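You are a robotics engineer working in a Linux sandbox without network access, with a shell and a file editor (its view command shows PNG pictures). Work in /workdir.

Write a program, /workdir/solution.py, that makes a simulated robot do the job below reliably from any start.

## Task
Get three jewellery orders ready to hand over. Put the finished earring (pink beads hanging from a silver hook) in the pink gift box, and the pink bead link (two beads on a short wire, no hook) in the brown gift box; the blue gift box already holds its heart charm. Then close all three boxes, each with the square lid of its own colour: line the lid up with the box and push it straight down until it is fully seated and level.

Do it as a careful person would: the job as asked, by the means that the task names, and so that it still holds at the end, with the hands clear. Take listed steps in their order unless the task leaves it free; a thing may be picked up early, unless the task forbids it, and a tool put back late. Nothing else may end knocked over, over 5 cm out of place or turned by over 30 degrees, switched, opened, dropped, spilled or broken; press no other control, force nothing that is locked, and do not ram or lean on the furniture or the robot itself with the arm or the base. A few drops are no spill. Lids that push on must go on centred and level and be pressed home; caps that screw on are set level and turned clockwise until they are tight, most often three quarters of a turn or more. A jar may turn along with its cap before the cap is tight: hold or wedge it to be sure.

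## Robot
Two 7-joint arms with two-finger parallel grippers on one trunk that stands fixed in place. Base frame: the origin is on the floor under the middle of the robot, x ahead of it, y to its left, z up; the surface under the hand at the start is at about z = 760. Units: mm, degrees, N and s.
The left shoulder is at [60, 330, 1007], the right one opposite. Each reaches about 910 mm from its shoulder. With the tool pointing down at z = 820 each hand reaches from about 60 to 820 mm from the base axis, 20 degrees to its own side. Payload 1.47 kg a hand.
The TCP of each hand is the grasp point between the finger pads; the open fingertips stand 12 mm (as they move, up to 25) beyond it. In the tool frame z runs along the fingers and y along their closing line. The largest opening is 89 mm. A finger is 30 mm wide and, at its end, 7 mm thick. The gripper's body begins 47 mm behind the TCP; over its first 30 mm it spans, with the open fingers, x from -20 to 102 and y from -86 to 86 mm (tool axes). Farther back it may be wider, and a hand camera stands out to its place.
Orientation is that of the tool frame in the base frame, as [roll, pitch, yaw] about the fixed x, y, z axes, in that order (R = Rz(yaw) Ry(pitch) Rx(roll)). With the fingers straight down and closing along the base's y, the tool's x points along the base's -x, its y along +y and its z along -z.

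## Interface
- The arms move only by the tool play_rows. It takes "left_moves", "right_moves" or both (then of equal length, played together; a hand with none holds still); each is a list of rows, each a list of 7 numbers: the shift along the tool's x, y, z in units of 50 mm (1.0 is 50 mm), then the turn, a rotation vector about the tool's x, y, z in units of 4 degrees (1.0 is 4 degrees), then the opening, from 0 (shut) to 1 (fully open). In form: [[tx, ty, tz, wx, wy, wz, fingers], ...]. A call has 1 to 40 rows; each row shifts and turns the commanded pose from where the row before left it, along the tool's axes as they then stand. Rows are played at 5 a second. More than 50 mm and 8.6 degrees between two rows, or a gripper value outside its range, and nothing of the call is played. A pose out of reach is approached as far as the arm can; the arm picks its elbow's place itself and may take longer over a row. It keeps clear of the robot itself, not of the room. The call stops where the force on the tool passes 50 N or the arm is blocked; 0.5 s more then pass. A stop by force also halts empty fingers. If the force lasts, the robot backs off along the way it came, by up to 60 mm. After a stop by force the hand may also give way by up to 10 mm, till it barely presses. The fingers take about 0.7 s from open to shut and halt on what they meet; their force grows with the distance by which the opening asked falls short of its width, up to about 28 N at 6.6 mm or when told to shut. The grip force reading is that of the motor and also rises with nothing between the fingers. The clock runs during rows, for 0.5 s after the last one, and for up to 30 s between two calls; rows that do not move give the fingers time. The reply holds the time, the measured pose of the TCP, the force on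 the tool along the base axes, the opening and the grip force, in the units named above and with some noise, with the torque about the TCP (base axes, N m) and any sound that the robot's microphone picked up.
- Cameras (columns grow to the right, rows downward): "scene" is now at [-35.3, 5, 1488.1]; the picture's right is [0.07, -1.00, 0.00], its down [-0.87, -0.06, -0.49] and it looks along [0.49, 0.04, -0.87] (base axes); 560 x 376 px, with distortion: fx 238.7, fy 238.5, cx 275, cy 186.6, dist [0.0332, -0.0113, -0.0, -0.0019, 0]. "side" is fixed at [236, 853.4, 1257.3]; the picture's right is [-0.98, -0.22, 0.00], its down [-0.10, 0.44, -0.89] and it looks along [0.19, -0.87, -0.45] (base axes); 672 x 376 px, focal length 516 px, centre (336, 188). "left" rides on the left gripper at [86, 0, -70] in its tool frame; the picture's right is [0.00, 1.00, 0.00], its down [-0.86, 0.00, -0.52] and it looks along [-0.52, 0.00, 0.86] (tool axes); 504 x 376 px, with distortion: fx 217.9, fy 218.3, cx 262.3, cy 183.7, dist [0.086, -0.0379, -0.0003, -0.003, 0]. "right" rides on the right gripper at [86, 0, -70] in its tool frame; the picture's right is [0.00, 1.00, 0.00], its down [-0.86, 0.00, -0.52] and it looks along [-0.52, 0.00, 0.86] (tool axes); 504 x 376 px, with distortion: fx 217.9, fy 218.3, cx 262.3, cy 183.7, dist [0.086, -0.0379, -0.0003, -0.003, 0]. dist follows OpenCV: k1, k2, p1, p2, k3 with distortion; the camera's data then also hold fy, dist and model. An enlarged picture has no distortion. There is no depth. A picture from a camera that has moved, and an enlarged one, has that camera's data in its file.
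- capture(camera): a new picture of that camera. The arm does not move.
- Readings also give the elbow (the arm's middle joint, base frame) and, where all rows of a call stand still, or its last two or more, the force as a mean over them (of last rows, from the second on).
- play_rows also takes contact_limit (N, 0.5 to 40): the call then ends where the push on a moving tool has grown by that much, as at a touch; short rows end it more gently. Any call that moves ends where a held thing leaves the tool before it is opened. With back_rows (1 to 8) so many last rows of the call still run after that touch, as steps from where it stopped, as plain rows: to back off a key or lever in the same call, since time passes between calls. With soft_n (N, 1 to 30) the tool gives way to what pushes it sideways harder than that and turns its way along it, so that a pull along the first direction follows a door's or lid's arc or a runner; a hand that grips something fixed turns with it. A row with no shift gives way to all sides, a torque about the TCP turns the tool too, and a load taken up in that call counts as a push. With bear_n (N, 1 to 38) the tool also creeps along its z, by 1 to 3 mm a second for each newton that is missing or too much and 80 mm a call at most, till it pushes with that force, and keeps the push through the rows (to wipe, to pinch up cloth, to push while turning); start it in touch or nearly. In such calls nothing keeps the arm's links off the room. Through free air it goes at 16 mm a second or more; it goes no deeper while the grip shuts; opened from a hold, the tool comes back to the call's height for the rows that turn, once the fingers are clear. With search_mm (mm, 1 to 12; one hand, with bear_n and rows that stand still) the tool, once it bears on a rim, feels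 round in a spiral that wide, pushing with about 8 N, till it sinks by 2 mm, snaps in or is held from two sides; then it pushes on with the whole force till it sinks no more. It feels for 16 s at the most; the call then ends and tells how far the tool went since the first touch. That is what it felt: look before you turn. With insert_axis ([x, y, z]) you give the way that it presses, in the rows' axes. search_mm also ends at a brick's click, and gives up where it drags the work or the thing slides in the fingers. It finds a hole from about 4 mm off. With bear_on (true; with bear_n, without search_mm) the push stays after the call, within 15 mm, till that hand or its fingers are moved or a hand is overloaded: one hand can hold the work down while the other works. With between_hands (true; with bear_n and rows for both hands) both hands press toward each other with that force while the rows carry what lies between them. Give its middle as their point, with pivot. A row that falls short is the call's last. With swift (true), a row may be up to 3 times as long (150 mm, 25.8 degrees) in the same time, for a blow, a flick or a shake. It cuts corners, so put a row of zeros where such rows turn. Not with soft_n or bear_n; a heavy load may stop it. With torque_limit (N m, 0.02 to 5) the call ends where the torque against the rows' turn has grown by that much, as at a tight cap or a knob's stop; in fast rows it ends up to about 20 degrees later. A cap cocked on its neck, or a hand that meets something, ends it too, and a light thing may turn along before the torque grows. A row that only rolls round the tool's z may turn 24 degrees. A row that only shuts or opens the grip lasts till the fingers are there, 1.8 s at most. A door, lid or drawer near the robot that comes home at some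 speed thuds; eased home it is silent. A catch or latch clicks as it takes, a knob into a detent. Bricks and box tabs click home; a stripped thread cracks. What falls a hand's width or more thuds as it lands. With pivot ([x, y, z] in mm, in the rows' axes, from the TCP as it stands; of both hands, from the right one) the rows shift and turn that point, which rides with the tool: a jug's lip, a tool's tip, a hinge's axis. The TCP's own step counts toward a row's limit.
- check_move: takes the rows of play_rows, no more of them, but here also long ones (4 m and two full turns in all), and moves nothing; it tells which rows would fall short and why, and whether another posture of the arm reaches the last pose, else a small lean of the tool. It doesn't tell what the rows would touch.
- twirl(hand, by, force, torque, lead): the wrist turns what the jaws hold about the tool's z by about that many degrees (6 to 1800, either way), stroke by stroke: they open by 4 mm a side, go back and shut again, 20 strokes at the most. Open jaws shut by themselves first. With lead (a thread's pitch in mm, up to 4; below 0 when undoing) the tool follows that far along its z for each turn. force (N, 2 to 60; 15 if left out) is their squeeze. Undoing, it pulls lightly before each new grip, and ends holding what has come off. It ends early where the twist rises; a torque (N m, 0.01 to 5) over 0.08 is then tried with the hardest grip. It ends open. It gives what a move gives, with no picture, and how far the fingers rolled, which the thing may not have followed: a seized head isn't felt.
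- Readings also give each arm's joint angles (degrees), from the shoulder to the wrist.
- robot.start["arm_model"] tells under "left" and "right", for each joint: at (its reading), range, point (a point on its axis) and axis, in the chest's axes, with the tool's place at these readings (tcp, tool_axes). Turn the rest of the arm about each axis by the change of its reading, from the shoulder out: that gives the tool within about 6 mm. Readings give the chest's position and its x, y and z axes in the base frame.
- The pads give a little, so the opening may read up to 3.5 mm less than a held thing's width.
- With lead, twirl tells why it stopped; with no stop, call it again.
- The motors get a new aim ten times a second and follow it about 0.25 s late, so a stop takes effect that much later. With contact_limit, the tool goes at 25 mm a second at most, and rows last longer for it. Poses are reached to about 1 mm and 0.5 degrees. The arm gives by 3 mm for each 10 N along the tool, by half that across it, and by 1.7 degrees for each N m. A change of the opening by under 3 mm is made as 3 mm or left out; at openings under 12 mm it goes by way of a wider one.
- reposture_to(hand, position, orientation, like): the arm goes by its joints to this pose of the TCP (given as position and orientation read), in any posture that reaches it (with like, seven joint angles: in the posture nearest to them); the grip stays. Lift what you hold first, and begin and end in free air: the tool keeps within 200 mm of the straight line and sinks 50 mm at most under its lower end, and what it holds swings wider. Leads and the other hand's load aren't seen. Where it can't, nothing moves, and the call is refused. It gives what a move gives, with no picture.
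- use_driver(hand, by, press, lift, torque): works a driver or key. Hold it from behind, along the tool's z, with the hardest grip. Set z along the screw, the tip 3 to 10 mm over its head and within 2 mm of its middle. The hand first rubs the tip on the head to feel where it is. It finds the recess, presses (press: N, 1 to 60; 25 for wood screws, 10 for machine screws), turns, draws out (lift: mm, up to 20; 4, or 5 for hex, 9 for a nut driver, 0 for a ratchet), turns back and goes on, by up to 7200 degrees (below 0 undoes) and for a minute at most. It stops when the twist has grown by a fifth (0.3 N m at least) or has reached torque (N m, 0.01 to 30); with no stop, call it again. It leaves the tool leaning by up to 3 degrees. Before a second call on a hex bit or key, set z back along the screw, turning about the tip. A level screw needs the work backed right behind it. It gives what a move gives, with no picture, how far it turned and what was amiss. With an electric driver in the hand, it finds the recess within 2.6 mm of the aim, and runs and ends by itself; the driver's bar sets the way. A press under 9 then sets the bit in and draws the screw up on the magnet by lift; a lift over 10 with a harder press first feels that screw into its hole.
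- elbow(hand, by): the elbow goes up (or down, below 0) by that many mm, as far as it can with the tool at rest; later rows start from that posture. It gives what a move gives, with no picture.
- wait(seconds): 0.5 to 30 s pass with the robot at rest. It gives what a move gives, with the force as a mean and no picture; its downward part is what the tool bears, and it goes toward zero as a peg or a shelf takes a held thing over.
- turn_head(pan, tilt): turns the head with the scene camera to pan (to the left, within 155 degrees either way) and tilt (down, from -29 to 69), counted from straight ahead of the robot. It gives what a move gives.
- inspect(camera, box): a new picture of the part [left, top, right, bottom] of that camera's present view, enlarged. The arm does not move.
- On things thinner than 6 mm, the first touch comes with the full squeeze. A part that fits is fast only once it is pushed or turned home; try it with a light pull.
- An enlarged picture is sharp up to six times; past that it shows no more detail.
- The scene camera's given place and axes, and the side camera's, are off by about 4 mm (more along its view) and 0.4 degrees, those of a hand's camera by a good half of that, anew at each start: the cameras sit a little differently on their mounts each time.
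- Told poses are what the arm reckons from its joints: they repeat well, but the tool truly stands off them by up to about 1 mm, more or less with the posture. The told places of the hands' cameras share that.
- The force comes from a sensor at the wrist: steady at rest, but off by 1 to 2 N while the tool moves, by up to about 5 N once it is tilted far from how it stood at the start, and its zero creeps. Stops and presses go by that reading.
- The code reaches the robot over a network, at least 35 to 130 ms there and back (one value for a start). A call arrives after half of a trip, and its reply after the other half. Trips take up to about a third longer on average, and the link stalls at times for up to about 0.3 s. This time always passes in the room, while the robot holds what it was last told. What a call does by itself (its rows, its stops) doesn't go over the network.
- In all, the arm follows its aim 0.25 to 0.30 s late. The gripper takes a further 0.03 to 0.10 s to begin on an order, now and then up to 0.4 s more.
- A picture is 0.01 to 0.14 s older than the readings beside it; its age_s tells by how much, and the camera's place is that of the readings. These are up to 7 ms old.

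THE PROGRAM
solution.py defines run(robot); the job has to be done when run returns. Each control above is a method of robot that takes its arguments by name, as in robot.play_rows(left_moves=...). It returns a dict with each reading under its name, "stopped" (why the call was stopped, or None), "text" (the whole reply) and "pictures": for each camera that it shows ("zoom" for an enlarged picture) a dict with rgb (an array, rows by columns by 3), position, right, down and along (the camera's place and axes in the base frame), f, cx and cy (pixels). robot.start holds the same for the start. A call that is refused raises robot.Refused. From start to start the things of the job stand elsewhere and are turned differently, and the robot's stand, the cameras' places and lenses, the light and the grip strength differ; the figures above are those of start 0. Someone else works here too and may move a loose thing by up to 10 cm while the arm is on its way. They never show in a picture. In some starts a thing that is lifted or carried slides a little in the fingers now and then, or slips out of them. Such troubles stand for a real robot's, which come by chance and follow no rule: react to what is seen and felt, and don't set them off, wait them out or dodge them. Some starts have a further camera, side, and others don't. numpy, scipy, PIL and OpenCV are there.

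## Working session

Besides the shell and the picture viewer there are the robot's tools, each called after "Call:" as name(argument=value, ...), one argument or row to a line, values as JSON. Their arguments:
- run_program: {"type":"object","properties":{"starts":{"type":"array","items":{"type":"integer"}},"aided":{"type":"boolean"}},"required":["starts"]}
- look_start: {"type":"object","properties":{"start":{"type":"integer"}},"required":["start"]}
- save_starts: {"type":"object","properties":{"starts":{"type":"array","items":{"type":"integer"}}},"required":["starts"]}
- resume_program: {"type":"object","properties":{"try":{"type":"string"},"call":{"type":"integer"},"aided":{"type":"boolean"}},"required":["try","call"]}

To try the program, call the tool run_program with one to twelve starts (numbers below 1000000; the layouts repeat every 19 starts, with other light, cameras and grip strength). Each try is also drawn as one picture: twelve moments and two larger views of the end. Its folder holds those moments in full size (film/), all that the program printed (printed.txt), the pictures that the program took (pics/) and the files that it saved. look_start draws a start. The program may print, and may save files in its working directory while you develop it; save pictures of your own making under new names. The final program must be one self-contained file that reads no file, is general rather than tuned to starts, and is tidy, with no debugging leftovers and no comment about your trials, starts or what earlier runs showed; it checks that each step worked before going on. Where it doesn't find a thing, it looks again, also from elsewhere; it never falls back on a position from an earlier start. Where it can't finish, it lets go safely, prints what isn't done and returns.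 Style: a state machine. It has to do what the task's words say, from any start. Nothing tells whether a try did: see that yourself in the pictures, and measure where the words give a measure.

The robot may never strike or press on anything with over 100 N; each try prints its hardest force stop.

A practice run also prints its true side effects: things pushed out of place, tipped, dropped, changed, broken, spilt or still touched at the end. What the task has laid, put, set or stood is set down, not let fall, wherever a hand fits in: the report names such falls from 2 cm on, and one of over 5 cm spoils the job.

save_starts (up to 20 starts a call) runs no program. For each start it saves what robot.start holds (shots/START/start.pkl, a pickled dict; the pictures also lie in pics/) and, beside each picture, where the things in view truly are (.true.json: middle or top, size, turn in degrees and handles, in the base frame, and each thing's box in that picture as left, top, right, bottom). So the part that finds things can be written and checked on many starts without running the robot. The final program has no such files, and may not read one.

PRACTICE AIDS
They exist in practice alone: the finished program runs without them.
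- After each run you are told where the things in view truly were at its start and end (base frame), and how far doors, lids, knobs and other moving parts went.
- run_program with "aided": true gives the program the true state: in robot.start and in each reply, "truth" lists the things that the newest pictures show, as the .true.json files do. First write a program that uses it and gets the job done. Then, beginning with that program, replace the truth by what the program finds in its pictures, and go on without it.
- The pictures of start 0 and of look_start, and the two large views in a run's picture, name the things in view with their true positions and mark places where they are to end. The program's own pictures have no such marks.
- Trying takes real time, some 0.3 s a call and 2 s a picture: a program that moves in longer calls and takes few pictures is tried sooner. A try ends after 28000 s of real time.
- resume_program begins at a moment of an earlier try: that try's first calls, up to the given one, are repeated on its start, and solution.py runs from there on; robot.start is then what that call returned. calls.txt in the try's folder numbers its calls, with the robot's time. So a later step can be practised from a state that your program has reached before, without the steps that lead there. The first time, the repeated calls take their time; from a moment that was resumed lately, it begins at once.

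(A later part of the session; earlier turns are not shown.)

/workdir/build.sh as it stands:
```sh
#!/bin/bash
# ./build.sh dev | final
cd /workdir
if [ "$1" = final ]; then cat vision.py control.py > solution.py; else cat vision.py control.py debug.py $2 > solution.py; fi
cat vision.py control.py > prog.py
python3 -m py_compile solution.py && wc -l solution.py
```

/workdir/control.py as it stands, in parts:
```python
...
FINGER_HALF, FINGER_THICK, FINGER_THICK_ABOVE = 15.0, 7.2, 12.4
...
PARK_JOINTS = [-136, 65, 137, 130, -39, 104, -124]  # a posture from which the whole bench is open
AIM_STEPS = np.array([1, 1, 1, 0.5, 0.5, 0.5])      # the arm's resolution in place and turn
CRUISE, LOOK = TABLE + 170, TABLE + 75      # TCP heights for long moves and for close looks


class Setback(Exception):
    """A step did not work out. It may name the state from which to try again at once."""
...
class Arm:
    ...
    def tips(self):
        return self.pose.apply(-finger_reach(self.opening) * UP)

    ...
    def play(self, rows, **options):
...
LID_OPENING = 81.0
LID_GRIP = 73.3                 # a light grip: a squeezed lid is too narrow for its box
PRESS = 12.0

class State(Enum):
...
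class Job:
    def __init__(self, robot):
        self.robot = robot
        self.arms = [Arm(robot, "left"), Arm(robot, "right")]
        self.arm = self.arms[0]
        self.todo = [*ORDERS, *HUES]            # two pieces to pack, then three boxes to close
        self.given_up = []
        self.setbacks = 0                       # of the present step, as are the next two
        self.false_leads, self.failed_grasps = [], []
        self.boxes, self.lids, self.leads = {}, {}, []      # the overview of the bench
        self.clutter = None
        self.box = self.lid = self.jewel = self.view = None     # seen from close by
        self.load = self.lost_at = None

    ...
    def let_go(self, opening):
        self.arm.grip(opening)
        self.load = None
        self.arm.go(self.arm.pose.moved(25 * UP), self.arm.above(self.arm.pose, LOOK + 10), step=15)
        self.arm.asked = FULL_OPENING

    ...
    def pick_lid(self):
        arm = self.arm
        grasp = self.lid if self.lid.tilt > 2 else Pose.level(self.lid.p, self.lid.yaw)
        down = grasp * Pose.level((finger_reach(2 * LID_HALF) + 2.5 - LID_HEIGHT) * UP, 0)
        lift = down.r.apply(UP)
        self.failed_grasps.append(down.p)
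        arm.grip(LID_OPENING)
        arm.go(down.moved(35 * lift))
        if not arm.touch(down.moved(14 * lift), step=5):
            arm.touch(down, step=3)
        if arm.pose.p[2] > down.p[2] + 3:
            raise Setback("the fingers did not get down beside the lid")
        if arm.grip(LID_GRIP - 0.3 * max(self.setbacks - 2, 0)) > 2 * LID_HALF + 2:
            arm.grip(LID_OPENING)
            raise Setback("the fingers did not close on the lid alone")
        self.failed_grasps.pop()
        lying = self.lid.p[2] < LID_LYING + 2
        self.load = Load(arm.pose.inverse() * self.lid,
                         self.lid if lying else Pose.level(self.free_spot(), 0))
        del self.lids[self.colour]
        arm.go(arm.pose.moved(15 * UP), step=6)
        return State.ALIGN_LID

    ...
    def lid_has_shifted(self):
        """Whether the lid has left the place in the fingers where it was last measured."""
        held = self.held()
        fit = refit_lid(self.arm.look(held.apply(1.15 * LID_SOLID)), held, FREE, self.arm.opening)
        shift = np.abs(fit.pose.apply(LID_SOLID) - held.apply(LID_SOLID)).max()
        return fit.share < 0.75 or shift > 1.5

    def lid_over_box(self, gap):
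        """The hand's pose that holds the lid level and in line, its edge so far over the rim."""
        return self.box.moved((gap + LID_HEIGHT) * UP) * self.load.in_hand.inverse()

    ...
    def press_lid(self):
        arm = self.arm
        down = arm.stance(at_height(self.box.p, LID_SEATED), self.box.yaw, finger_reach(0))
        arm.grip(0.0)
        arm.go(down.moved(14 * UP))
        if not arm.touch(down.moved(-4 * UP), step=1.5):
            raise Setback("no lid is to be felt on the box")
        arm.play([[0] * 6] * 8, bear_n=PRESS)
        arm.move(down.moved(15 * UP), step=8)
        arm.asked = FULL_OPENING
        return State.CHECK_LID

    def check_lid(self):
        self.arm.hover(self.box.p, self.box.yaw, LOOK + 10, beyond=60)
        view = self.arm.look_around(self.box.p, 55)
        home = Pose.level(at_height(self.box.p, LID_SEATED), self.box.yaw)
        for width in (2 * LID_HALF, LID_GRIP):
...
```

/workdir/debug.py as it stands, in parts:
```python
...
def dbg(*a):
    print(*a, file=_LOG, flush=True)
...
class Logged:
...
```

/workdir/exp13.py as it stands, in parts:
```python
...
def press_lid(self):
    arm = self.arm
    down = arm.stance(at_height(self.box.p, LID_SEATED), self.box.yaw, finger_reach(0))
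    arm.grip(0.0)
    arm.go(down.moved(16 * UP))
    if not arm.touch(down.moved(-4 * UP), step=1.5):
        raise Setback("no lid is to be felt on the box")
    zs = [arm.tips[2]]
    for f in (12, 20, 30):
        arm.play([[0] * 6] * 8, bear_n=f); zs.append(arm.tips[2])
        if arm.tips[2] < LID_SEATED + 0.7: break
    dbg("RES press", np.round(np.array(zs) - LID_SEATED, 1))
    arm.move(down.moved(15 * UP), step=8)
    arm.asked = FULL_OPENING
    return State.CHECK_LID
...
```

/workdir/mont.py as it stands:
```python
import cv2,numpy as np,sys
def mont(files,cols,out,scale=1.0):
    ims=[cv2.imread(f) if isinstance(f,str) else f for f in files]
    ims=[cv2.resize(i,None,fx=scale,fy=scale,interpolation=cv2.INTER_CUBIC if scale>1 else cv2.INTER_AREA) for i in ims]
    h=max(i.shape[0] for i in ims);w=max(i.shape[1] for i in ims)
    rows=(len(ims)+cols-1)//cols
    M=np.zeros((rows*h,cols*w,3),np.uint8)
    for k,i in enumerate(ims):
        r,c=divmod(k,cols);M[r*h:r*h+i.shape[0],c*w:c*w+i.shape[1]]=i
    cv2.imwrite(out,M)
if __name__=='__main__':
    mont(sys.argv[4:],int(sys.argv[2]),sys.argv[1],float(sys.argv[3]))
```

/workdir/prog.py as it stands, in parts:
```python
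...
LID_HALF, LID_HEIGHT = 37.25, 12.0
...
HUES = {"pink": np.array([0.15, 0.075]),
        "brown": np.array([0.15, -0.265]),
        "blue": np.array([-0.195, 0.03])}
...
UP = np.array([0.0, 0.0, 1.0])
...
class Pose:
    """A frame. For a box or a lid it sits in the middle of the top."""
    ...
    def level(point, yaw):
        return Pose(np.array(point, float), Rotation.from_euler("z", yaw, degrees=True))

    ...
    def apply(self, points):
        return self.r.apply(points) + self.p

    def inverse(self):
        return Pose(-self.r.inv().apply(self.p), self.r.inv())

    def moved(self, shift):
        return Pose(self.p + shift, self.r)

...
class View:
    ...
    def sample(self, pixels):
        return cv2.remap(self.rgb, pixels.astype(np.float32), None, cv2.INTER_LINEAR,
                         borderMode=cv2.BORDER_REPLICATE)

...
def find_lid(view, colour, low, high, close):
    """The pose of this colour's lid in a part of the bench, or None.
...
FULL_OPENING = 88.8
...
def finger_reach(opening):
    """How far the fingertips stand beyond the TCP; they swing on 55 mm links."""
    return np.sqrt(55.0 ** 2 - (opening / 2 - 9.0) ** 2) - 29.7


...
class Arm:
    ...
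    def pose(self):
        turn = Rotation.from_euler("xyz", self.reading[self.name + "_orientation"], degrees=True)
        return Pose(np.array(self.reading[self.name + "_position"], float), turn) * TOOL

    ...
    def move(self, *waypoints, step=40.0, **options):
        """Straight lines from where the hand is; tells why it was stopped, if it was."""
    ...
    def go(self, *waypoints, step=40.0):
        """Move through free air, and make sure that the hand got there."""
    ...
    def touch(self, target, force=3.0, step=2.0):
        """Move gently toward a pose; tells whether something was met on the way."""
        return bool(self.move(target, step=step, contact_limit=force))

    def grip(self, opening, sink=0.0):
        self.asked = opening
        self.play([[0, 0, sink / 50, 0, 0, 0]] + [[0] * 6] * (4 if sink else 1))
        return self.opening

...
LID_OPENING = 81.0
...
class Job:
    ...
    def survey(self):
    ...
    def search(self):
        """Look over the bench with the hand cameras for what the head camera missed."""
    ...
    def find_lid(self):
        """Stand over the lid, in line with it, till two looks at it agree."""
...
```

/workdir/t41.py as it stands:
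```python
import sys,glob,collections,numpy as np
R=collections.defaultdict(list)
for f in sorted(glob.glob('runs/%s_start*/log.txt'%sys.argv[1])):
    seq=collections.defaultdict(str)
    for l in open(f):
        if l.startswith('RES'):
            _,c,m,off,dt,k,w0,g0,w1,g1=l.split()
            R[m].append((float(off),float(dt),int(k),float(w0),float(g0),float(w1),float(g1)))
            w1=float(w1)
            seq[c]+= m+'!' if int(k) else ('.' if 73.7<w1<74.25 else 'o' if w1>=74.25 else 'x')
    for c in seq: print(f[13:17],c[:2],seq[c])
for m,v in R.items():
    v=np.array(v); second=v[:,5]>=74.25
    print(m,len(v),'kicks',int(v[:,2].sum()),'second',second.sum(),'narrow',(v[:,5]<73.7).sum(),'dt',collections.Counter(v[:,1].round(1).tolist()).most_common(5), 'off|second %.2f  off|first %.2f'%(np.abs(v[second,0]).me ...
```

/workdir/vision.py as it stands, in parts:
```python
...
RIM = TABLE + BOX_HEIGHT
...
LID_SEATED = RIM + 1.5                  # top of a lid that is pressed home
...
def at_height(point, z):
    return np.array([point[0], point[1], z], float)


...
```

```bash
cd /workdir && cat > exp15.py <<'E'

import random
VAR = dict(a=([88.8, 81], [73.3]), b=([88.8, 81], [77.5, 81, 73.3]), c=([88.8, 81], [75, 81, 73.3]),
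           d=([88.8, 81, 88.8, 81], [73.3]), e=([88.8, 70, 88.8, 81], [73.3]), g=([81], [73.3]),
           h=([88.8, 81], [72.9]), j=([88.8], [73.3]), k=([88.8, 84], [73.3]), l=([88.8, 79], [73.3]))
def run(robot):
    job = Job(Logged(robot)); job.todo = list(HUES)
    rng = random.Random(str(robot.start["left_position"]))
    job.survey()
    for n, colour in enumerate(HUES):
        job.todo = [colour]
        try:
            job.find_lid()
        except Exception as e:
            continue
        arm = job.arm
        home = Pose.level(job.lid.p, job.lid.yaw) * Pose.level((finger_reach(2 * LID_HALF) + 2.5 - LID_HEIGHT) * UP, 0)
        last, less, modes = 0.0, 0.0, []
        for k in range(60):
            modes = modes or rng.sample(list(VAR), len(VAR))
            mode = modes.pop()
            off = rng.uniform(-0.6, 0.6)
            down = home * Pose.level([0, off, 0], rng.uniform(-0.4, 0.4))
            arm.move(down.moved(30 * UP), step=20)
            arm.grip(0.0)
            for w in VAR[mode][0]: arm.grip(w)
            arm.move(down.moved(14 * UP), step=12); arm.touch(down, step=3)
            y = home.inverse().apply(arm.pose.p)[1]
            for w in VAR[mode][1][:-1]: arm.grip(w)
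            t = arm.reading["clock"]
            arm.grip(VAR[mode][1][-1] - less)
            r = arm.reading; dt = r["clock"] - t; left = bool(r["stopped"]); w0, g0 = arm.opening, r[arm.name + "_grasp_force"]
            arm.reading = r = job.robot.wait(seconds=0.5)
            dbg("RES", colour, mode, "%.2f %.1f" % (less, dt), int(left), w0, g0, arm.opening, r[arm.name + "_grasp_force"])
            if not left and max(g0, r[arm.name + "_grasp_force"]) < 0.6: less += 0.4
            last = y
            arm.grip(LID_OPENING)
        arm.go(down.moved(60 * UP)); arm.asked = FULL_OPENING
E
./build.sh dev exp15.py
```

```text
1479 solution.py
```

Call:
run_program(
  starts=[124,117,129,133,107,120],
)

```text
start 124: the program ran to its end; ended at 2306 s after 1757 calls; force stops 0; side effects: none; picture: runs/038_start124/film.png
truly, at the start (base frame, mm): gift box middle [484.0, -112.0, 773.0], turned -79.0 degrees; gift box middle [376.0, 160.0, 773.0], turned -160.0 degrees; gift box lid middle [521.0, -258.0, 766.0], turned 85.0 degrees; gift box lid middle [446.0, 44.0, 766.0], turned -121.0 degrees; gift box lid middle [362.0, 341.0, 766.0], turned 118.0 degrees; gift box middle [480.0, 160.0, 773.0], turned -90.0 degrees; heart charm middle [489.0, 160.0, 762.0], turned -90.0 degrees; sorting dish middle [650.0, -150.0, 772.0], turned -90.0 degrees; round-nose pliers handle middle [582.0, -5.0, 766.0], turned to -0.0 degrees (shut 0.0, open 15.0); round-nose pliers middle [607.0, -2.0, 766.0], turned -90.0 degrees; steel bangle middle [700.0, -235.0, 762.0], turned -90.0 degrees; brass bangle middle [670.0, -320.0, 762.0], turned -90.0 degrees; sponge middle [630.0, -430.0, 776.0]; sorting dish middle [630.0, 430.0, 772.0], turned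 -90.0 degrees
truly, at the end (base frame, mm): gift box middle [484.0, -112.0, 773.0], turned -79.0 degrees; gift box middle [376.0, 160.0, 773.0], turned -160.0 degrees; gift box lid middle [523.0, -254.0, 766.0], turned 85.0 degrees; gift box lid middle [446.0, 44.0, 766.0], turned -120.0 degrees; gift box lid middle [365.0, 341.0, 766.0], turned 118.0 degrees; gift box middle [480.0, 160.0, 773.0], turned -90.0 degrees; heart charm middle [489.0, 160.0, 762.0], turned -90.0 degrees; sorting dish middle [630.0, 430.0, 772.0], turned -90.0 degrees; sorting dish middle [710.0, 520.0, 772.0], turned -90.0 degrees; bead drop middle [537.0, -359.0, 763.0], turned to -60.6 degrees (shut -125.0, open 125.0); round-nose pliers handle middle [582.0, -5.0, 766.0], turned to -0.0 degrees (shut 0.0, open 15.0); round-nose pliers middle [607.0, -2.0, 766.0], turned -90.0 degrees; sponge middle [630.0, -430.0, 776.0]; water jug middle [680.0, -575.0, 832.0], turned -70.0 degrees
truly, parts that move: round-nose pliers handle turns from 0 (shut) to 15 (open) degrees: -0 at the start, -0 to -0 on the way, -0 at the end; kitchen scale tare button slides from 0 (shut) to 2 (open) mm: -0 at the start, -0 to -0 on the way, -0 at the end; bead drop turns from -125 (shut) to 125 (open) degrees: -60.6 at the start, -60.6 to -60.6 on the way, -60.6 at the end; cleaner time key slides from 0 (shut) to 2 (open) mm: -0 at the start, -0 to -0 on the way, -0 at the end; flat-nose pliers handle turns from 0 (shut) to 24 (open) degrees: -0 at the start, -0 to -0 on the way, -0 at the end

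start 117: the program ran to its end; ended at 2269 s after 1760 calls; force stops 0; side effects: none; picture: runs/038_start117/film.png
truly, at the start (base frame, mm): bead link middle [613.0, 21.0, 763.0], turned -15.0 degrees; gift box middle [449.0, -136.0, 773.0], turned 149.0 degrees; bead earring middle [526.0, -240.0, 761.0], turned 7.0 degrees; gift box middle [475.0, 103.0, 773.0], turned -79.0 degrees; gift box lid middle [583.0, -110.0, 766.0], turned 144.0 degrees; gift box lid middle [448.0, -347.0, 766.0], turned -82.0 degrees; gift box lid middle [601.0, 492.0, 766.0], turned -147.0 degrees; gift box middle [580.0, 160.0, 773.0], turned -90.0 degrees; bead drop middle [531.0, -256.0, 763.0], turned to -60.6 degrees (shut -125.0, open 125.0); sponge middle [730.0, -430.0, 776.0]; brass bangle middle [770.0, -320.0, 762.0], turned -90.0 degrees; sorting dish middle [750.0, -150.0, 772.0], turned -90.0 degrees; steel bangle middle [800.0, -235.0, 762.0], turned -90.0 degrees; water jug middle [780.0, -575.0, 832.0], turned -70.0 degrees; heart charm middle [589.0, 160.0, 762.0], turned -90.0 degrees; round-nose pliers handle middle [682.0, -5.0, 766.0], turned to -0.0 degrees (shut 0.0, open 15.0)
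truly, at the end (base frame, mm): gift box middle [449.0, -136.0, 773.0], turned 149.0 degrees; gift box middle [475.0, 103.0, 773.0], turned -79.0 degrees; gift box lid middle [581.0, -109.0, 766.0], turned 144.0 degrees; gift box lid middle [448.0, -348.0, 766.0], turned -81.0 degrees; gift box lid middle [542.0, 552.0, 766.0], turned -152.0 degrees; gift box middle [580.0, 160.0, 773.0], turned -90.0 degrees; kitchen scale tare button middle [674.0, 665.0, 779.0], slid to -0.0 (shut 0.0, open 2.0); sorting dish middle [730.0, 430.0, 772.0], turned -90.0 degrees; sorting dish middle [810.0, 520.0, 772.0], turned -90.0 degrees; kitchen scale middle [760.0, 720.0, 769.0], turned -90.0 degrees; teardrop pendant mould middle [900.0, 630.0, 764.0], turned -90.0 degrees; heart charm middle [589.0, 160.0, 762.0], turned -90.0 degrees; bead drop middle [531.0, -256.0, 763.0], turned to -60.6 degrees (shut -125.0, open 125.0)
truly, parts that move: bead drop turns from -125 (shut) to 125 (open) degrees: -60.6 at the start, -60.6 to -60.6 on the way, -60.6 at the end; round-nose pliers handle turns from 0 (shut) to 15 (open) degrees: -0 at the start, -0 to -0 on the way, -0 at the end; cleaner time key slides from 0 (shut) to 2 (open) mm: -0 at the start, -0 to -0 on the way, -0 at the end; top drawer unit drawer slides from 0 (shut) to 455 (open) mm: 0 at the start, 0 to 0 on the way, 0 at the end; kitchen scale tare button slides from 0 (shut) to 2 (open) mm: -0 at the start, -0 to -0 on the way, -0 at the end

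start 129: the program ran to its end; ended at 2326 s after 1757 calls; force stops 0; side effects: none; picture: runs/038_start129/film.png
truly, at the start (base frame, mm): gift box middle [409.0, 47.0, 773.0], turned 35.0 degrees; gift box middle [583.0, -32.0, 773.0], turned 160.0 degrees; gift box lid middle [585.0, -344.0, 766.0], turned -160.0 degrees; gift box lid middle [413.0, -100.0, 766.0], turned -172.0 degrees; gift box lid middle [475.0, 233.0, 766.0], turned -133.0 degrees; gift box middle [530.0, 110.0, 773.0], turned -90.0 degrees; round-nose pliers handle middle [632.0, -55.0, 766.0], turned to -0.0 degrees (shut 0.0, open 15.0); round-nose pliers middle [657.0, -52.0, 766.0], turned -90.0 degrees; kitchen scale tare button middle [624.0, 615.0, 779.0], slid to -0.0 (shut 0.0, open 2.0); sorting dish middle [700.0, -200.0, 772.0], turned -90.0 degrees; heart charm middle [539.0, 110.0, 762.0], turned -90.0 degrees; steel bangle middle [750.0, -285.0, 762.0], turned -90.0 degrees; brass bangle middle [720.0, -370.0, 762.0], turned -90.0 degrees
truly, at the end (base frame, mm): gift box middle [409.0, 47.0, 773.0], turned 35.0 degrees; gift box middle [583.0, -32.0, 773.0], turned 160.0 degrees; gift box lid middle [585.0, -342.0, 766.0], turned -160.0 degrees; gift box lid middle [408.0, -100.0, 766.0], turned -172.0 degrees; gift box lid middle [472.0, 229.0, 766.0], turned -133.0 degrees; gift box middle [530.0, 110.0, 773.0], turned -90.0 degrees; sorting dish middle [680.0, 380.0, 772.0], turned -90.0 degrees; round-nose pliers handle middle [632.0, -55.0, 766.0], turned to -0.0 degrees (shut 0.0, open 15.0); round-nose pliers middle [657.0, -52.0, 766.0], turned -90.0 degrees; sorting dish middle [760.0, 470.0, 772.0], turned -90.0 degrees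; kitchen scale tare button middle [624.0, 615.0, 779.0], slid to -0.0 (shut 0.0, open 2.0); flat-nose pliers handle middle [834.0, 25.0, 764.0], turned to -0.0 degrees (shut 0.0, open 24.0); bead tub lid middle [901.0, 192.0, 764.0], turned -90.0 degrees; flat-nose pliers middle [839.0, -14.0, 765.0], turned -90.0 degrees
truly, parts that move: round-nose pliers handle turns from 0 (shut) to 15 (open) degrees: -0 at the start, -0 to -0 on the way, -0 at the end; kitchen scale tare button slides from 0 (shut) to 2 (open) mm: -0 at the start, -0 to -0 on the way, -0 at the end; top drawer unit drawer slides from 0 (shut) to 455 (open) mm: 0 at the start, 0 to 0 on the way, 0 at the end; flat-nose pliers handle turns from 0 (shut) to 24 (open) degrees: -0 at the start, -0 to -0 on the way, -0 at the end

start 133: the program ran to its end; ended at 2393 s after 1758 calls; force stops 0; side effects: none; picture: runs/038_start133/film.png
truly, at the start (base frame, mm): bead link middle [557.0, 375.0, 763.0], turned -149.0 degrees; gift box middle [344.0, -22.0, 773.0], turned -69.0 degrees; gift box middle [488.0, -68.0, 773.0], turned 152.0 degrees; gift box lid middle [429.0, -323.0, 766.0], turned 112.0 degrees; gift box lid middle [345.0, -160.0, 766.0], turned 160.0 degrees; gift box lid middle [360.0, 162.0, 766.0], turned 70.0 degrees; gift box middle [480.0, 160.0, 773.0], turned -90.0 degrees; heart charm middle [489.0, 160.0, 762.0], turned -90.0 degrees; round-nose pliers handle middle [582.0, -5.0, 766.0], turned to -0.0 degrees (shut 0.0, open 15.0); round-nose pliers middle [607.0, -1.0, 766.0], turned -90.0 degrees; bead drop middle [529.0, -296.0, 763.0], turned to -60.6 degrees (shut -125.0, open 125.0); sorting dish middle [630.0, 430.0, 772.0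], turned -90.0 degrees; flat-nose pliers handle middle [784.0, 75.0, 764.0], turned to -0.0 degrees (shut 0.0, open 24.0); sorting dish middle [650.0, -150.0, 772.0], turned -90.0 degrees; flat-nose pliers middle [789.0, 36.0, 765.0], turned -90.0 degrees
truly, at the end (base frame, mm): bead link middle [557.0, 375.0, 763.0], turned -149.0 degrees; gift box middle [344.0, -22.0, 773.0], turned -69.0 degrees; gift box middle [488.0, -68.0, 773.0], turned 152.0 degrees; gift box lid middle [476.0, -367.0, 766.0], turned 109.0 degrees; gift box lid middle [352.0, -162.0, 766.0], turned 160.0 degrees; gift box lid middle [362.0, 166.0, 766.0], turned 70.0 degrees; gift box middle [480.0, 160.0, 773.0], turned -90.0 degrees; heart charm middle [489.0, 160.0, 762.0], turned -90.0 degrees; round-nose pliers handle middle [582.0, -5.0, 766.0], turned to -0.0 degrees (shut 0.0, open 15.0); round-nose pliers middle [607.0, -1.0, 766.0], turned -90.0 degrees; sorting dish middle [630.0, 430.0, 772.0], turned -90.0 degrees; bead drop middle [529.0, -296.0, 763.0], turned to -60.6 degrees (shut -125.0, open 125.0); sorting dish middle [650.0, -150.0, 772.0], turned -90.0 degrees; flat-nose pliers handle middle [784.0, 75.0, 764.0], turned to -0.0 degrees (shut 0.0, open 24.0); sponge middle [630.0, -430.0, 776.0]; water jug middle [680.0, -575.0, 832.0], turned -70.0 degrees
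truly, parts that move: round-nose pliers handle turns from 0 (shut) to 15 (open) degrees: -0 at the start, -0 to -0 on the way, -0 at the end; bead drop turns from -125 (shut) to 125 (open) degrees: -60.6 at the start, -60.6 to -60.6 on the way, -60.6 at the end; flat-nose pliers handle turns from 0 (shut) to 24 (open) degrees: -0 at the start, -0 to -0 on the way, -0 at the end; kitchen scale tare button slides from 0 (shut) to 2 (open) mm: -0 at the start, -0 to -0 on the way, -0 at the end; cleaner time key slides from 0 (shut) to 2 (open) mm: -0 at the start, -0 to -0 on the way, -0 at the end

start 107: the program ran to its end; ended at 2230 s after 1759 calls; force stops 0; side effects: none; picture: runs/038_start107/film.png
truly, at the start (base frame, mm): gift box middle [452.0, 15.0, 773.0], turned 161.0 degrees; bead earring middle [545.0, -126.0, 761.0], turned 44.0 degrees; gift box middle [623.0, 34.0, 773.0], turned 118.0 degrees; gift box lid middle [684.0, -315.0, 766.0], turned -121.0 degrees; gift box lid middle [487.0, -287.0, 766.0], turned -166.0 degrees; gift box lid middle [542.0, 495.0, 766.0], turned -19.0 degrees; gift box middle [580.0, 160.0, 773.0], turned -90.0 degrees; heart charm middle [589.0, 160.0, 762.0], turned -90.0 degrees; bead drop middle [558.0, -136.0, 763.0], turned to -60.6 degrees (shut -125.0, open 125.0); round-nose pliers handle middle [682.0, -5.0, 766.0], turned to -0.0 degrees (shut 0.0, open 15.0); round-nose pliers middle [707.0, -2.0, 766.0], turned -90.0 degrees; sorting dish middle [730.0, 430.0, 772.0], turned -90.0 degrees; sorting dish middle [750.0, -150.0, 772.0], turned -90.0 degrees
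truly, at the end (base frame, mm): gift box middle [452.0, 15.0, 773.0], turned 161.0 degrees; bead earring middle [545.0, -126.0, 761.0], turned 44.0 degrees; gift box middle [623.0, 34.0, 773.0], turned 118.0 degrees; gift box lid middle [678.0, -312.0, 766.0], turned -120.0 degrees; gift box lid middle [487.0, -288.0, 766.0], turned -167.0 degrees; gift box lid middle [542.0, 494.0, 766.0], turned -19.0 degrees; gift box middle [580.0, 160.0, 773.0], turned -90.0 degrees; sorting dish middle [730.0, 430.0, 772.0], turned -90.0 degrees; kitchen scale tare button middle [674.0, 665.0, 779.0], slid to -0.0 (shut 0.0, open 2.0); sorting dish middle [810.0, 520.0, 772.0], turned -90.0 degrees; kitchen scale middle [760.0, 720.0, 769.0], turned -90.0 degrees; heart charm middle [589.0, 160.0, 762.0], turned -90.0 degrees; teardrop pendant mould middle [900.0, 630.0, 764.0], turned -90.0 degrees
truly, parts that move: bead drop turns from -125 (shut) to 125 (open) degrees: -60.6 at the start, -60.6 to -60.6 on the way, -60.6 at the end; round-nose pliers handle turns from 0 (shut) to 15 (open) degrees: -0 at the start, -0 to -0 on the way, -0 at the end; cleaner time key slides from 0 (shut) to 2 (open) mm: -0 at the start, -0 to -0 on the way, -0 at the end; top drawer unit drawer slides from 0 (shut) to 455 (open) mm: 0 at the start, 0 to 0 on the way, 0 at the end; kitchen scale tare button slides from 0 (shut) to 2 (open) mm: -0 at the start, -0 to -0 on the way, -0 at the end

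start 120: the program ran to its end; ended at 2196 s after 1765 calls; force stops 0; side effects: none; picture: runs/038_start120/film.png
truly, at the start (base frame, mm): gift box middle [374.0, 157.0, 773.0], turned 135.0 degrees; gift box middle [676.0, 6.0, 773.0], turned -82.0 degrees; gift box lid middle [512.0, -77.0, 766.0], turned -122.0 degrees; gift box lid middle [341.0, -187.0, 766.0], turned 71.0 degrees; gift box lid middle [510.0, 314.0, 766.0], turned -26.0 degrees; gift box middle [480.0, 110.0, 773.0], turned -90.0 degrees; heart charm middle [489.0, 110.0, 762.0], turned -90.0 degrees; sorting dish middle [630.0, 380.0, 772.0], turned -90.0 degrees; round-nose pliers handle middle [582.0, -55.0, 766.0], turned to -0.0 degrees (shut 0.0, open 15.0); round-nose pliers middle [607.0, -52.0, 766.0], turned -90.0 degrees; bead drop middle [468.0, -404.0, 763.0], turned to -60.6 degrees (shut -125.0, open 125.0); sorting dish middle [650.0, -200.0, 772.0], turned -90.0 degrees
truly, at the end (base frame, mm): gift box middle [374.0, 157.0, 773.0], turned 135.0 degrees; gift box middle [676.0, 6.0, 773.0], turned -82.0 degrees; gift box lid middle [475.0, -143.0, 766.0], turned -122.0 degrees; gift box lid middle [341.0, -185.0, 766.0], turned 71.0 degrees; gift box lid middle [513.0, 312.0, 766.0], turned -26.0 degrees; gift box middle [480.0, 110.0, 773.0], turned -90.0 degrees; sorting dish middle [630.0, 380.0, 772.0], turned -90.0 degrees; heart charm middle [489.0, 110.0, 762.0], turned -90.0 degrees; sorting dish middle [710.0, 470.0, 772.0], turned -90.0 degrees; kitchen scale tare button middle [574.0, 615.0, 779.0], slid to -0.0 (shut 0.0, open 2.0); bead drop middle [468.0, -404.0, 763.0], turned to -60.6 degrees (shut -125.0, open 125.0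); bead tub lid middle [851.0, 192.0, 764.0], turned -90.0 degrees; bead tub middle [885.0, 350.0, 780.0], turned -90.0 degrees; round-nose pliers handle middle [582.0, -55.0, 766.0], turned to -0.0 degrees (shut 0.0, open 15.0); round-nose pliers middle [607.0, -52.0, 766.0], turned -90.0 degrees; kitchen scale middle [660.0, 670.0, 769.0], turned -90.0 degrees
truly, parts that move: round-nose pliers handle turns from 0 (shut) to 15 (open) degrees: -0 at the start, -0 to -0 on the way, -0 at the end; bead drop turns from -125 (shut) to 125 (open) degrees: -60.6 at the start, -60.6 to -60.6 on the way, -60.6 at the end; kitchen scale tare button slides from 0 (shut) to 2 (open) mm: -0 at the start, -0 to -0 on the way, -0 at the end; flat-nose pliers handle turns from 0 (shut) to 24 (open) degrees: -0 at the start, -0 to -0 on the way, -0 at the end
```

```bash
cd /workdir && cat > t42.py <<'E'
import sys,glob,collections,numpy as np
R=collections.defaultdict(list)
for f in sorted(glob.glob('runs/%s_start*/log.txt'%sys.argv[1])):
    seq=collections.defaultdict(list)
    for l in open(f):
        if l.startswith('RES'):
            _,c,m,less,dt,k,w0,g0,w1,g1=l.split()
            seq[c].append((m,float(less),float(dt),int(k),float(w0),float(g0),float(w1),float(g1)))
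    for c,s in seq.items():
        if s[-1][1]>3: print(f[13:17],c,'lid gone'); continue
        print(f[13:17],c[:2],''.join(r[0]+'!' if r[3] else '.' if (r[5]+r[7])/2>1.95 else 'o' for r in s),s[-1][1])
        for r in s:
            if r[1]==0: R[r[0]].append(r[1:])
for m,v in sorted(R.items()):
    v=np.array(v); f=(v[:,4]+v[:,6])/2
    print(m,len(v),'kicks',int(v[:,2].sum()),'force hist',np.histogram(f,[0,.6,1.95,3.4,5,30])[0])
E
python3 t42.py 038
```

```text
t107 pi .b!ooooo...oa!.d!..c!o.o..o.o.a!ooo.o.oo...oo.o..j!.ooo...j!....l!.e! 0.0
t107 br .ooo...o.od!ooo.a!..ool!......o.oo.a!ooo....o..o...oo.ol!o...oo.o 0.0
t107 bl o.o..o.......o.ooj!o.o...o..o.o.o..ol!o.o.oooj!..o.oo.oo.oo...b! 0.0
t117 pi .......g!ooooo.o.ooo.o.oooooooo.o..oo..h!ooooooooooooooooooooo 0.4
t117 br o.........o.o..b!o..o.o..ooo.oo.....oo.o..oo....o..oo.o.c!.... 0.4
t117 bl .o.ol!ooooooo.o.ooo.oo...oo.oo.o.oo.ooooo.h!oooooooooooo.oooo. 2.4
t120 pi ooo.o...o..o.o...o.oo.......oo.o...c!..og!.o.o.......o......o. 0.0
t120 br ....o.oo..oo.a!.oo.ooooo.ooo.oo.o.o.ooo.oo..oooo.oo.oo...o.o. 0.4
t120 bl ...o..a!oooo.oooooooooooooooooooooooooooooooo.ooooooooooooooo 0.4
t124 pi ...o..ooo........o..o..oo...oo.....a!..o..o....oo..d!.o..o.... 0.0
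t124 brown lid gone
t124 bl .....o..a!.....a!.oe!oo....oo..o..o...o.oo.o.oo..........oo..e!. 0.0
t129 pink lid gone
t129 br .o....ooo.oo...a!oooooooooooooooooooooooooooooo.ooooooooo.ooo 0.8
t129 bl o.k!o.ooo..ooo.ooood!..o.o.ooooo..oo...oo..oooo.o.ooo..oo.o.oo 0.0
t133 pi ...ooj!oo.c!..o.ooo.o.oo.oo.o..o.oo.o..ooo.oo...o..o.oo....ooo 0.0
t133 br ...oo...b!....o....ooo..b!..o.o.ooo.o...o.oo.....h!oooh!oooooooo 0.4
t133 bl ..........a!..oo...o.g!........l!o.o.oo...ooo..o....e!...ooo..k!. 0.0
a 74 kicks 11 force hist [ 4 24 45  1  0]
b 75 kicks 5 force hist [ 2 28 44  0  1]
c 75 kicks 3 force hist [ 2 35 38  0  0]
d 75 kicks 4 force hist [ 2 31 42  0  0]
e 75 kicks 4 force hist [ 3 25 47  0  0]
g 75 kicks 3 force hist [ 1 40 34  0  0]
h 74 kicks 0 force hist [ 0  5 66  3  0]
j 76 kicks 5 force hist [ 2 41 33  0  0]
k 76 kicks 2 force hist [ 2 34 39  1  0]
l 76 kicks 6 force hist [ 3 34 39  0  0]
```

```bash
cd /workdir && python3 - <<'E'
import sys,glob,collections,numpy as np
R=collections.defaultdict(list)
for f in sorted(glob.glob('runs/038_start*/log.txt')):
    seq=collections.defaultdict(list)
    for l in open(f):
        if l.startswith('RES'):
            _,c,m,less,dt,k,w0,g0,w1,g1=l.split()
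            seq[c].append((m,float(less),float(dt),int(k),float(w0),float(g0),float(w1),float(g1)))
    for c,s in seq.items():
        if s[-1][1]>3: continue
        for r in s: R[round((72.9 if r[0]=='h' else 73.3)-r[1],1)].append(r[3:])
for m,v in sorted(R.items()):
    v=np.array(v); print(m,len(v),'kicks',int(v[:,0].sum()))
print('034, by ask')
R=collections.defaultdict(list)
for f in sorted(glob.glob('runs/034_start*/log.txt')):
    for l in open(f):
        if l.startswith('RES'):
            _,c,m,ask,dt,k,w0,g0,w1,g1=l.split()
            R[float(ask),m in 'BDE'].append(int(k) or float(g0)>10)
for m,v in sorted(R.items()): print(m,len(v),sum(v))
# free-air readings for the asks
H=collections.defaultdict(collections.Counter)
import re
for f in sorted(glob.glob('runs/038_start124/log.txt')+glob.glob('runs/038_start133/log.txt')):
    for l in open(f):
        m=re.match(r'\s+([\d.]+) play (\w) n=2  pos.*op=([\d.]+)/([\d.]+)',l)
        if m and float(m[4])<.4: H[f[13:17]][float(m[3])]+=1
for k in H: print(k,sorted(H[k].items()))
E
```

```text
70.5 1 kicks 0
70.9 12 kicks 0
71.3 3 kicks 0
71.7 5 kicks 1
72.1 30 kicks 0
72.5 30 kicks 3
72.9 202 kicks 1
73.3 677 kicks 43
034, by ask
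(70.0, False) 3 0
(70.0, True) 6 0
(70.3, False) 2 0
(70.3, True) 3 0
(70.6, False) 4 0
(70.6, True) 6 1
(70.9, False) 7 0
(70.9, True) 12 0
(71.2, False) 6 0
(71.2, True) 9 0
(71.5, False) 20 0
(71.5, True) 30 2
(71.8, False) 8 0
(71.8, True) 12 0
(72.1, False) 8 0
(72.1, True) 12 0
(72.4, False) 26 0
(72.4, True) 42 2
(72.7, False) 122 0
(72.7, True) 186 6
(73.0, False) 28 0
(73.0, True) 42 3
(73.3, False) 216 1
(73.3, True) 315 17
t124 [(69.6, 3), (70.0, 15), (71.3, 2), (71.5, 1), (72.0, 2), (72.8, 1), (73.2, 1), (73.6, 1), (74.8, 18), (76.9, 1), (77.6, 7), (78.0, 11), (78.8, 36), (80.4, 6), (80.8, 516), (81.2, 108), (81.6, 36), (83.6, 12), (84.0, 24), (88.8, 216)]
t133 [(69.6, 8), (70.0, 9), (70.4, 1), (74.0, 3), (74.8, 18), (77.6, 5), (78.0, 13), (78.8, 36), (80.4, 8), (80.8, 518), (81.2, 124), (81.6, 16), (83.6, 18), (84.0, 18), (88.4, 4), (88.8, 213)]
```

```bash
cd /workdir && cp control.py control_old5.py && cp vision.py vision_old5.py && python3 - <<'E'
s=open('control.py').read()
def rep(a,b):
    global s
    assert s.count(a)==1,a
    s=s.replace(a,b)
rep('''LID_GRIP = 73.3                 # a light grip: a squeezed lid is too narrow for its box
''','''LID_GRIP = 72.9                 # a light grip: a squeezed lid is too narrow for its box
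''')
rep('''AIM_STEPS = np.array([1, 1, 1, 0.5, 0.5, 0.5])      # the arm's resolution in place and turn
''','''AIM_STEPS = np.array([1, 1, 1, 0.5, 0.5, 0.5])      # the arm's resolution in place and turn
GRIP_STEP = 0.8                                     # and the gripper's
''')
rep('''        if arm.grip(LID_GRIP - 0.3 * max(self.setbacks - 2, 0)) > 2 * LID_HALF + 2:
            arm.grip(LID_OPENING)
            raise Setback("the fingers did not close on the lid alone")
''','''        for opening in LID_GRIP - GRIP_STEP * np.arange(4):
            if opening + 0.5 < arm.grip(opening) < 2 * LID_HALF + 2:
                break
            arm.grip(LID_OPENING)
        else:
            raise Setback("the fingers did not close on the lid alone")
''')
rep('''        arm = self.arm
        if arm.touch(arm.pose.moved(-6 * UP), 4.0) or self.lid_has_shifted():
            arm.go(arm.pose.moved(12 * UP), step=4)
            raise Setback("the lid caught on the rim", State.ALIGN_LID)
        arm.touch(self.lid_over_box(LID_SEATED - RIM - LID_HEIGHT), 4.0)
        self.let_go(LID_OPENING - 2)
''','''        """Slide the lid on. If it keeps catching, it is let go to centre itself under the press."""
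        arm = self.arm
        if not (arm.touch(arm.pose.moved(-6 * UP), 4.0) or self.lid_has_shifted()):
            arm.touch(self.lid_over_box(LID_SEATED - RIM - LID_HEIGHT), 4.0)
        elif self.setbacks % 3 < 2:
            arm.go(arm.pose.moved(12 * UP), step=4)
            raise Setback("the lid caught on the rim", State.ALIGN_LID)
        self.let_go(LID_OPENING - 2)
''')
rep('''        arm.play([[0] * 6] * 8, bear_n=PRESS)
        arm.move(down.moved(15 * UP), step=8)
        arm.asked = FULL_OPENING
        return State.CHECK_LID
''','''        arm.play([[0] * 6] * 8, bear_n=PRESS)
        top = arm.tips[2] - FINGER_HALF * np.sin(np.radians(down.tilt))
        arm.move(down.moved(20 * UP), step=8)
        arm.asked = FULL_OPENING
        if top > LID_SEATED + 1.5:
            self.lids[self.colour] = Pose.level(at_height(self.box.p, top), self.box.yaw)
            raise Setback("the lid does not go home", State.FIND_LID)
        return State.CHECK_LID
''')
rep('''        arm.go(down.moved(14 * UP))
        if not arm.touch(down.moved(-4 * UP), step=1.5):''','''        arm.go(down.moved(16 * UP))
        if not arm.touch(down.moved(-4 * UP), step=1.5):''')
open('control.py','w').write(s)
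E
grep -nE "^==|!!|jewel \(|grasp|jewels|pic " runs/033_start135/log.txt | sed -n 8,60p | cut -c1-150; cat pics.py
```

```text
15:== pick_jewel ['earring']
17:    pic 2 ['calibrate', '_calibrate', 'look']
19:    pic 3 ['look', 'look_around', 'sight_jewel']
20:    jewels [([526.0, -228.0], -163, 0.73, 331)]
21:    grasp [-6. -0.  0.] turn 0 opening 18.0
28:   jewel (526.00 -228.00 763.00 | 0.00 0.00 -162.57) 0.73 331
29:== put_jewel ['earring']
31:    pic 4 ['look', 'sight_box', '_sight_box']
35:!! setback the right arm was stopped: stopped in row 1 (right hand): the held thing left the tool; the commanded pose is now the measured one
37:== recover ['earring']
42:== find_dropped ['earring']
45:    pic 5 ['look', 'look_around', 'sight_jewel']
46:    jewels [([441.3, 30.8], -111, 0.51, 363)]
47:   jewel (441.33 30.85 763.00 | 0.00 0.00 -110.85) 0.51 363
48:== pick_jewel ['earring']
50:    pic 6 ['look', 'look_around', 'sight_jewel']
51:    jewels []
53:    pic 7 ['look', 'look_around', 'sight_jewel']
54:    jewels [([440.3, 29.8], 73, 0.71, 843)]
55:    grasp [11.6 -7.9  0. ] turn -30 opening 18.0
59:!! setback the fingers did not get down to the beads
60:   jewel (440.33 29.85 763.00 | 0.00 0.00 72.70) 0.71 843
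61:== recover ['earring']
63:== survey ['earring']
69:== choose ['earring']
70:== find_jewel ['earring']
72:    pic 8 ['calibrate', '_calibrate', 'look']
74:    pic 9 ['look', 'look_around', 'sight_jewel']
75:    jewels [([750.0, 60.5], 64, 0.78, 0)]
76:   jewel (750.00 60.50 763.00 | 0.00 0.00 63.78) 0.78 0
77:== choose ['earring']
78:== find_jewel ['earring']
80:    pic 10 ['look', 'look_around', 'sight_jewel']
81:    jewels [([442.0, 32.0], 72, 0.62, 902), ([382.0, -8.5], 180, 0.2, 381)]
82:   jewel (442.00 32.00 763.00 | 0.00 0.00 71.82) 0.62 902
83:== pick_jewel ['earring']
85:    pic 11 ['look', 'look_around', 'sight_jewel']
86:    jewels [([441.5, 32.0], 72, 0.62, 606)]
87:    grasp [-11.6  -7.9   0. ] turn 30 opening 18.0
91:!! setback the fingers did not get down to the beads
92:   jewel (441.50 32.00 763.00 | 0.00 0.00 72.09) 0.62 606
93:== recover ['earring']
95:== survey ['earring']
101:== choose ['earring']
102:== find_jewel ['earring']
104:    pic 12 ['look', 'look_around', 'sight_jewel']
105:    jewels [([441.0, 32.0], 73, 0.62, 649)]
106:   jewel (441.00 32.00 763.00 | 0.00 0.00 73.49) 0.62 649
107:== pick_jewel ['earring']
109:    pic 13 ['look', 'look_around', 'sight_jewel']
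110:    jewels [([441.5, 32.0], -107, 0.61, 559)]
111:    grasp [13.2 -4.8  0. ] turn -20 opening 18.0
115:!! setback the fingers did not get down to the beads
import pickle,numpy as np,cv2,sys
from mont import mont
from prog import *
def load(run):
    return pickle.load(open(f'runs/{run}/pics.pkl','rb'))
def view_of(p):
    return View(dict(rgb=p["rgb"],f=p["f"],cx=p["centre"][0]+.5,cy=p["centre"][1]+.5),Pose(p["origin"],Rotation.from_matrix(p["axes"].T)),p.get("grey"))
def hand_of(p): return Pose(p['hand'],Rotation.from_quat(p['quat']))
if __name__=='__main__':
    ims=[]
    for a in sys.argv[3:]:
        if 'start' in a: P=load(a); run=a; continue
        im=P[int(a)]['rgb'][...,::-1].copy(); cv2.putText(im,f"{run[-7:]} {a}",(5,20),0,.6,(0,0,255),2); ims.append(im)
    mont(ims,int(sys.argv[1]),'view/a.png',float(sys.argv[2]))
```

```bash
cd /workdir && grep -nE "^!!|pic |jewel \(" runs/028_start109/log.txt | sed -n 5,22p | cut -c1-130; python3 pics.py 3 0.7 033_start135 5 6 7 028_start109 4 5 6
```

```text
18:    pic 3 ['look', 'look_around', 'sight_jewel']
27:   jewel (368.50 -336.50 763.00 | 0.00 0.00 -128.70) 0.7 271
30:!! setback the right arm was stopped: stopped in row 23 (right hand): the held thing left the tool; the commanded pose is now t
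40:    pic 4 ['calibrate', '_calibrate', 'look']
42:    pic 5 ['look', 'look_around', 'sight_jewel']
45:    pic 6 ['look', 'look_around', 'sight_jewel']
47:   jewel (437.67 84.75 763.00 | 0.00 0.00 111.78) 0.57 508
50:    pic 7 ['look', 'look_around', 'sight_jewel']
56:!! setback the fingers did not get down to the beads
57:   jewel (437.17 84.25 763.00 | 0.00 0.00 -65.60) 0.55 1206
69:    pic 8 ['calibrate', '_calibrate', 'look']
71:    pic 9 ['look', 'look_around', 'sight_jewel']
74:    pic 10 ['look', 'look_around', 'sight_jewel']
76:   jewel (436.50 86.00 763.00 | 0.00 0.00 112.42) 0.73 1435
79:    pic 11 ['look', 'look_around', 'sight_jewel']
88:!! setback the fingers did not close on the beads
89:   jewel (436.50 86.50 763.00 | 0.00 0.00 114.73) 0.68 688
101:    pic 12 ['look', 'look_around', 'sight_jewel']
```

View /workdir/view/a.png

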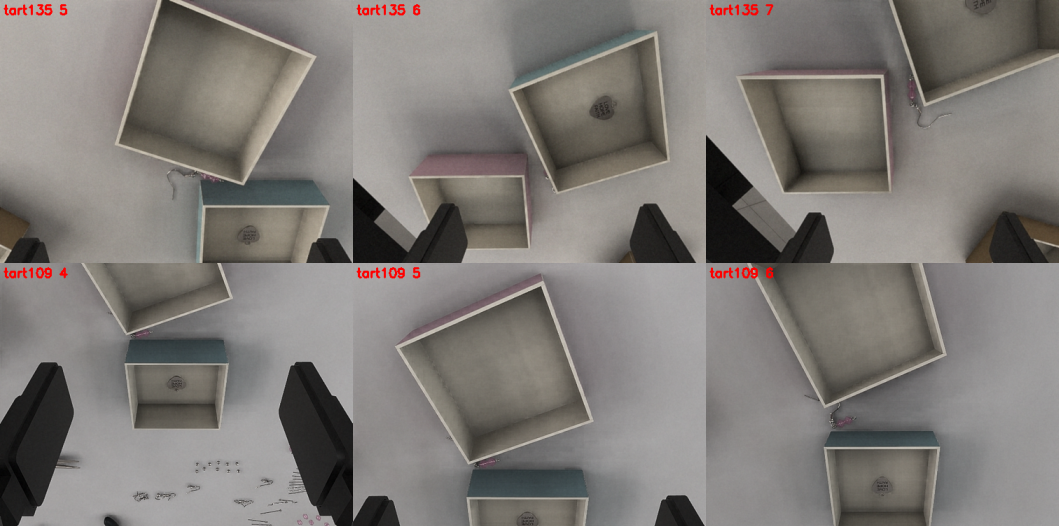

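```bash
cd /workdir && python3 - <<'E'
import re,glob,os,collections
cnt=collections.Counter()
for d in sorted(glob.glob('runs/0[12]*_start*')+glob.glob('runs/03[23]_start*')):
    f=d+'/log.txt'
    if not os.path.exists(f): continue
    L=open(f).read().split('\n'); st=int(d.split('start')[1])
    if any('INJECT' in l or l.startswith('RES') for l in L): continue
    state='';tg=None; 
    if any(l.startswith('== put_jewel') for l in L): cnt[st%19]+=1
    for l in L:
        if l.startswith('=='): state=l[3:]
        m=re.match(r'\s+([\d.]+) (play) (\w) n=(\d+).*pos=(\[.*?\]).*op=([\d.]+)/([\d.]+)',l)
        if m:
            if state.startswith('pick'): tg=float(m[1]); p0=eval(m[5])
            if 'left the tool' in l and not state.startswith('pick_lid'):
                print(d[5:],st%19,state,'t since lift %.1f'%(float(m[1])-tg),'from',p0,'at',m[5],'n',m[4],re.search(r'row \d+',l)[0],m[6])
        if 'setback' in l and ('slid' in l or 'slipped' in l or 'in the hand' in l): print(d[5:],st%19,state,l)
print(sorted(cnt.items()))
E
sed -n 22,36p runs/033_start135/log.txt | sed 's/ j=[-0-9,]*//' | cut -c1-170; sed -n 20,30p runs/033_start128/log.txt | sed 's/ j=[-0-9,]*//' | cut -c1-170
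```

```text
013_start1 1 put_jewel ['link'] t since lift 3.9 from [590.4, 235.0, 807.0] at [373.4, 123.0, 821.1] n 1 row 1 0.0
013_start7 7 align_lid ['blue'] t since lift 1.9 from [560.9, 251.2, 796.0] at [576.2, 118.5, 820.7] n 7 row 7 73.0
017_start13 13 align_lid ['brown'] !! setback the lid slid in the fingers
     23.1 play r n=2  pos=[526.0, -227.3, 824.5] rpy=[0.3, -0.2, -161.5] F=[0.1, -0.3, -0.1] T=[0.05, 0.0, -0.01] op=18.5/0.2 
     23.9 play r n=1  pos=[531.6, -225.6, 825.7] rpy=[-0.2, 0.0, -162.5] F=[0.2, -0.4, -0.1] T=[0.06, 0.03, 0.0] op=18.5/0.0 
     25.9 play r n=7 {'contact_limit': 3.0} pos=[532.7, -226.7, 793.9] rpy=[-0.1, 0.0, -162.5] F=[0.2, -0.3, 0.0] T=[0.04, 0.03, 0.01] op=18.5/0.1 
     28.7 play r n=13 {'contact_limit': 2.5} pos=[531.2, -225.7, 784.9] rpy=[0.3, 0.2, -162.9] F=[-0.1, -0.5, 0.7] T=[0.03, 0.02, 0.0] op=18.5/0.0 stopped in row 11 (righ
     30.1 play r n=2  pos=[531.5, -225.8, 785.3] rpy=[0.2, 0.2, -162.9] F=[0.7, -0.8, 1.5] T=[0.0, 0.05, 0.02] op=6.3/27.1 
     31.6 play r n=4  pos=[531.5, -225.9, 805.0] rpy=[0.3, 0.1, -162.9] F=[0.1, -0.1, -0.2] T=[0.02, 0.01, 0.0] op=6.3/27.5 
   jewel (526.00 -228.00 763.00 | 0.00 0.00 -162.57) 0.73 331
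== put_jewel ['earring']
     36.5 play r n=22  pos=[424.3, 5.8, 842.4] rpy=[0.0, 0.1, -20.0] F=[0.4, -0.3, -0.1] T=[0.05, 0.04, -0.01] op=6.3/27.6 
    pic 4 ['look', 'sight_box', '_sight_box']
    sight_box 50 (387.20 24.58 785.61 | 0.00 0.00 69.78)
     37.4 play r n=1  pos=[423.8, 10.4, 841.8] rpy=[0.1, 0.1, -20.1] F=[0.3, -0.2, -0.3] T=[0.05, 0.04, 0.0] op=0.0/22.4 stopped in row 1 (right hand): the held thing lef
   SOUND heard: thud
!! setback the right arm was stopped: stopped in row 1 (right hand): the held thing left the tool; the commanded pose is now the measured one
   box (387.31 19.61 786.00 | 0.00 0.00 70.03) in_hand (5.83 0.56 -22.32 | 0.20 0.20 0.33)
    grasp [-6.  0.  0.] turn 0 opening 18.0
     22.5 play r n=2  pos=[368.0, -335.5, 824.5] rpy=[-0.1, -0.1, -128.4] F=[-0.2, 0.2, 0.1] T=[-0.05, -0.04, 0.01] op=17.7/0.1 
     23.3 play r n=1  pos=[371.8, -331.8, 825.4] rpy=[-0.1, -0.1, -128.9] F=[0.1, 0.4, 0.1] T=[-0.04, -0.01, 0.0] op=17.7/0.0 
     25.4 play r n=7 {'contact_limit': 3.0} pos=[371.0, -332.6, 792.6] rpy=[0.0, -0.1, -128.5] F=[-0.1, 0.0, -0.1] T=[-0.01, 0.0, 0.01] op=17.7/0.1 
     28.1 play r n=12 {'contact_limit': 2.5} pos=[371.8, -331.7, 784.8] rpy=[0.0, 0.0, -128.9] F=[0.0, -0.1, 0.0] T=[0.0, 0.0, 0.01] op=17.7/0.2 stopped in row 11 (right 
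     29.5 play r n=2  pos=[371.8, -331.6, 784.9] rpy=[0.0, 0.0, -128.9] F=[-0.1, 0.0, 0.2] T=[-0.01, -0.03, 0.01] op=6.5/27.3 
     30.9 play r n=4  pos=[372.2, -331.6, 805.0] rpy=[0.0, 0.0, -128.9] F=[0.2, 0.2, 0.2] T=[-0.05, 0.04, 0.0] op=6.5/28.0 
   jewel (368.00 -337.00 763.00 | 0.00 0.00 -128.79) 0.68 295
== put_jewel ['earring']
     35.7 play r n=23  pos=[407.4, 73.6, 842.0] rpy=[0.1, -0.2, 8.2] F=[-0.5, 0.2, -0.2] T=[-0.05, -0.06, 0.01] op=0.0/22.7 stopped in row 22 (right hand): the held thing
   SOUND heard: thudTraceback (most recent call last):
  File "<stdin>", line 16, in <module>
TypeError: unsupported operand type(s) for -: 'float' and 'NoneType'
```

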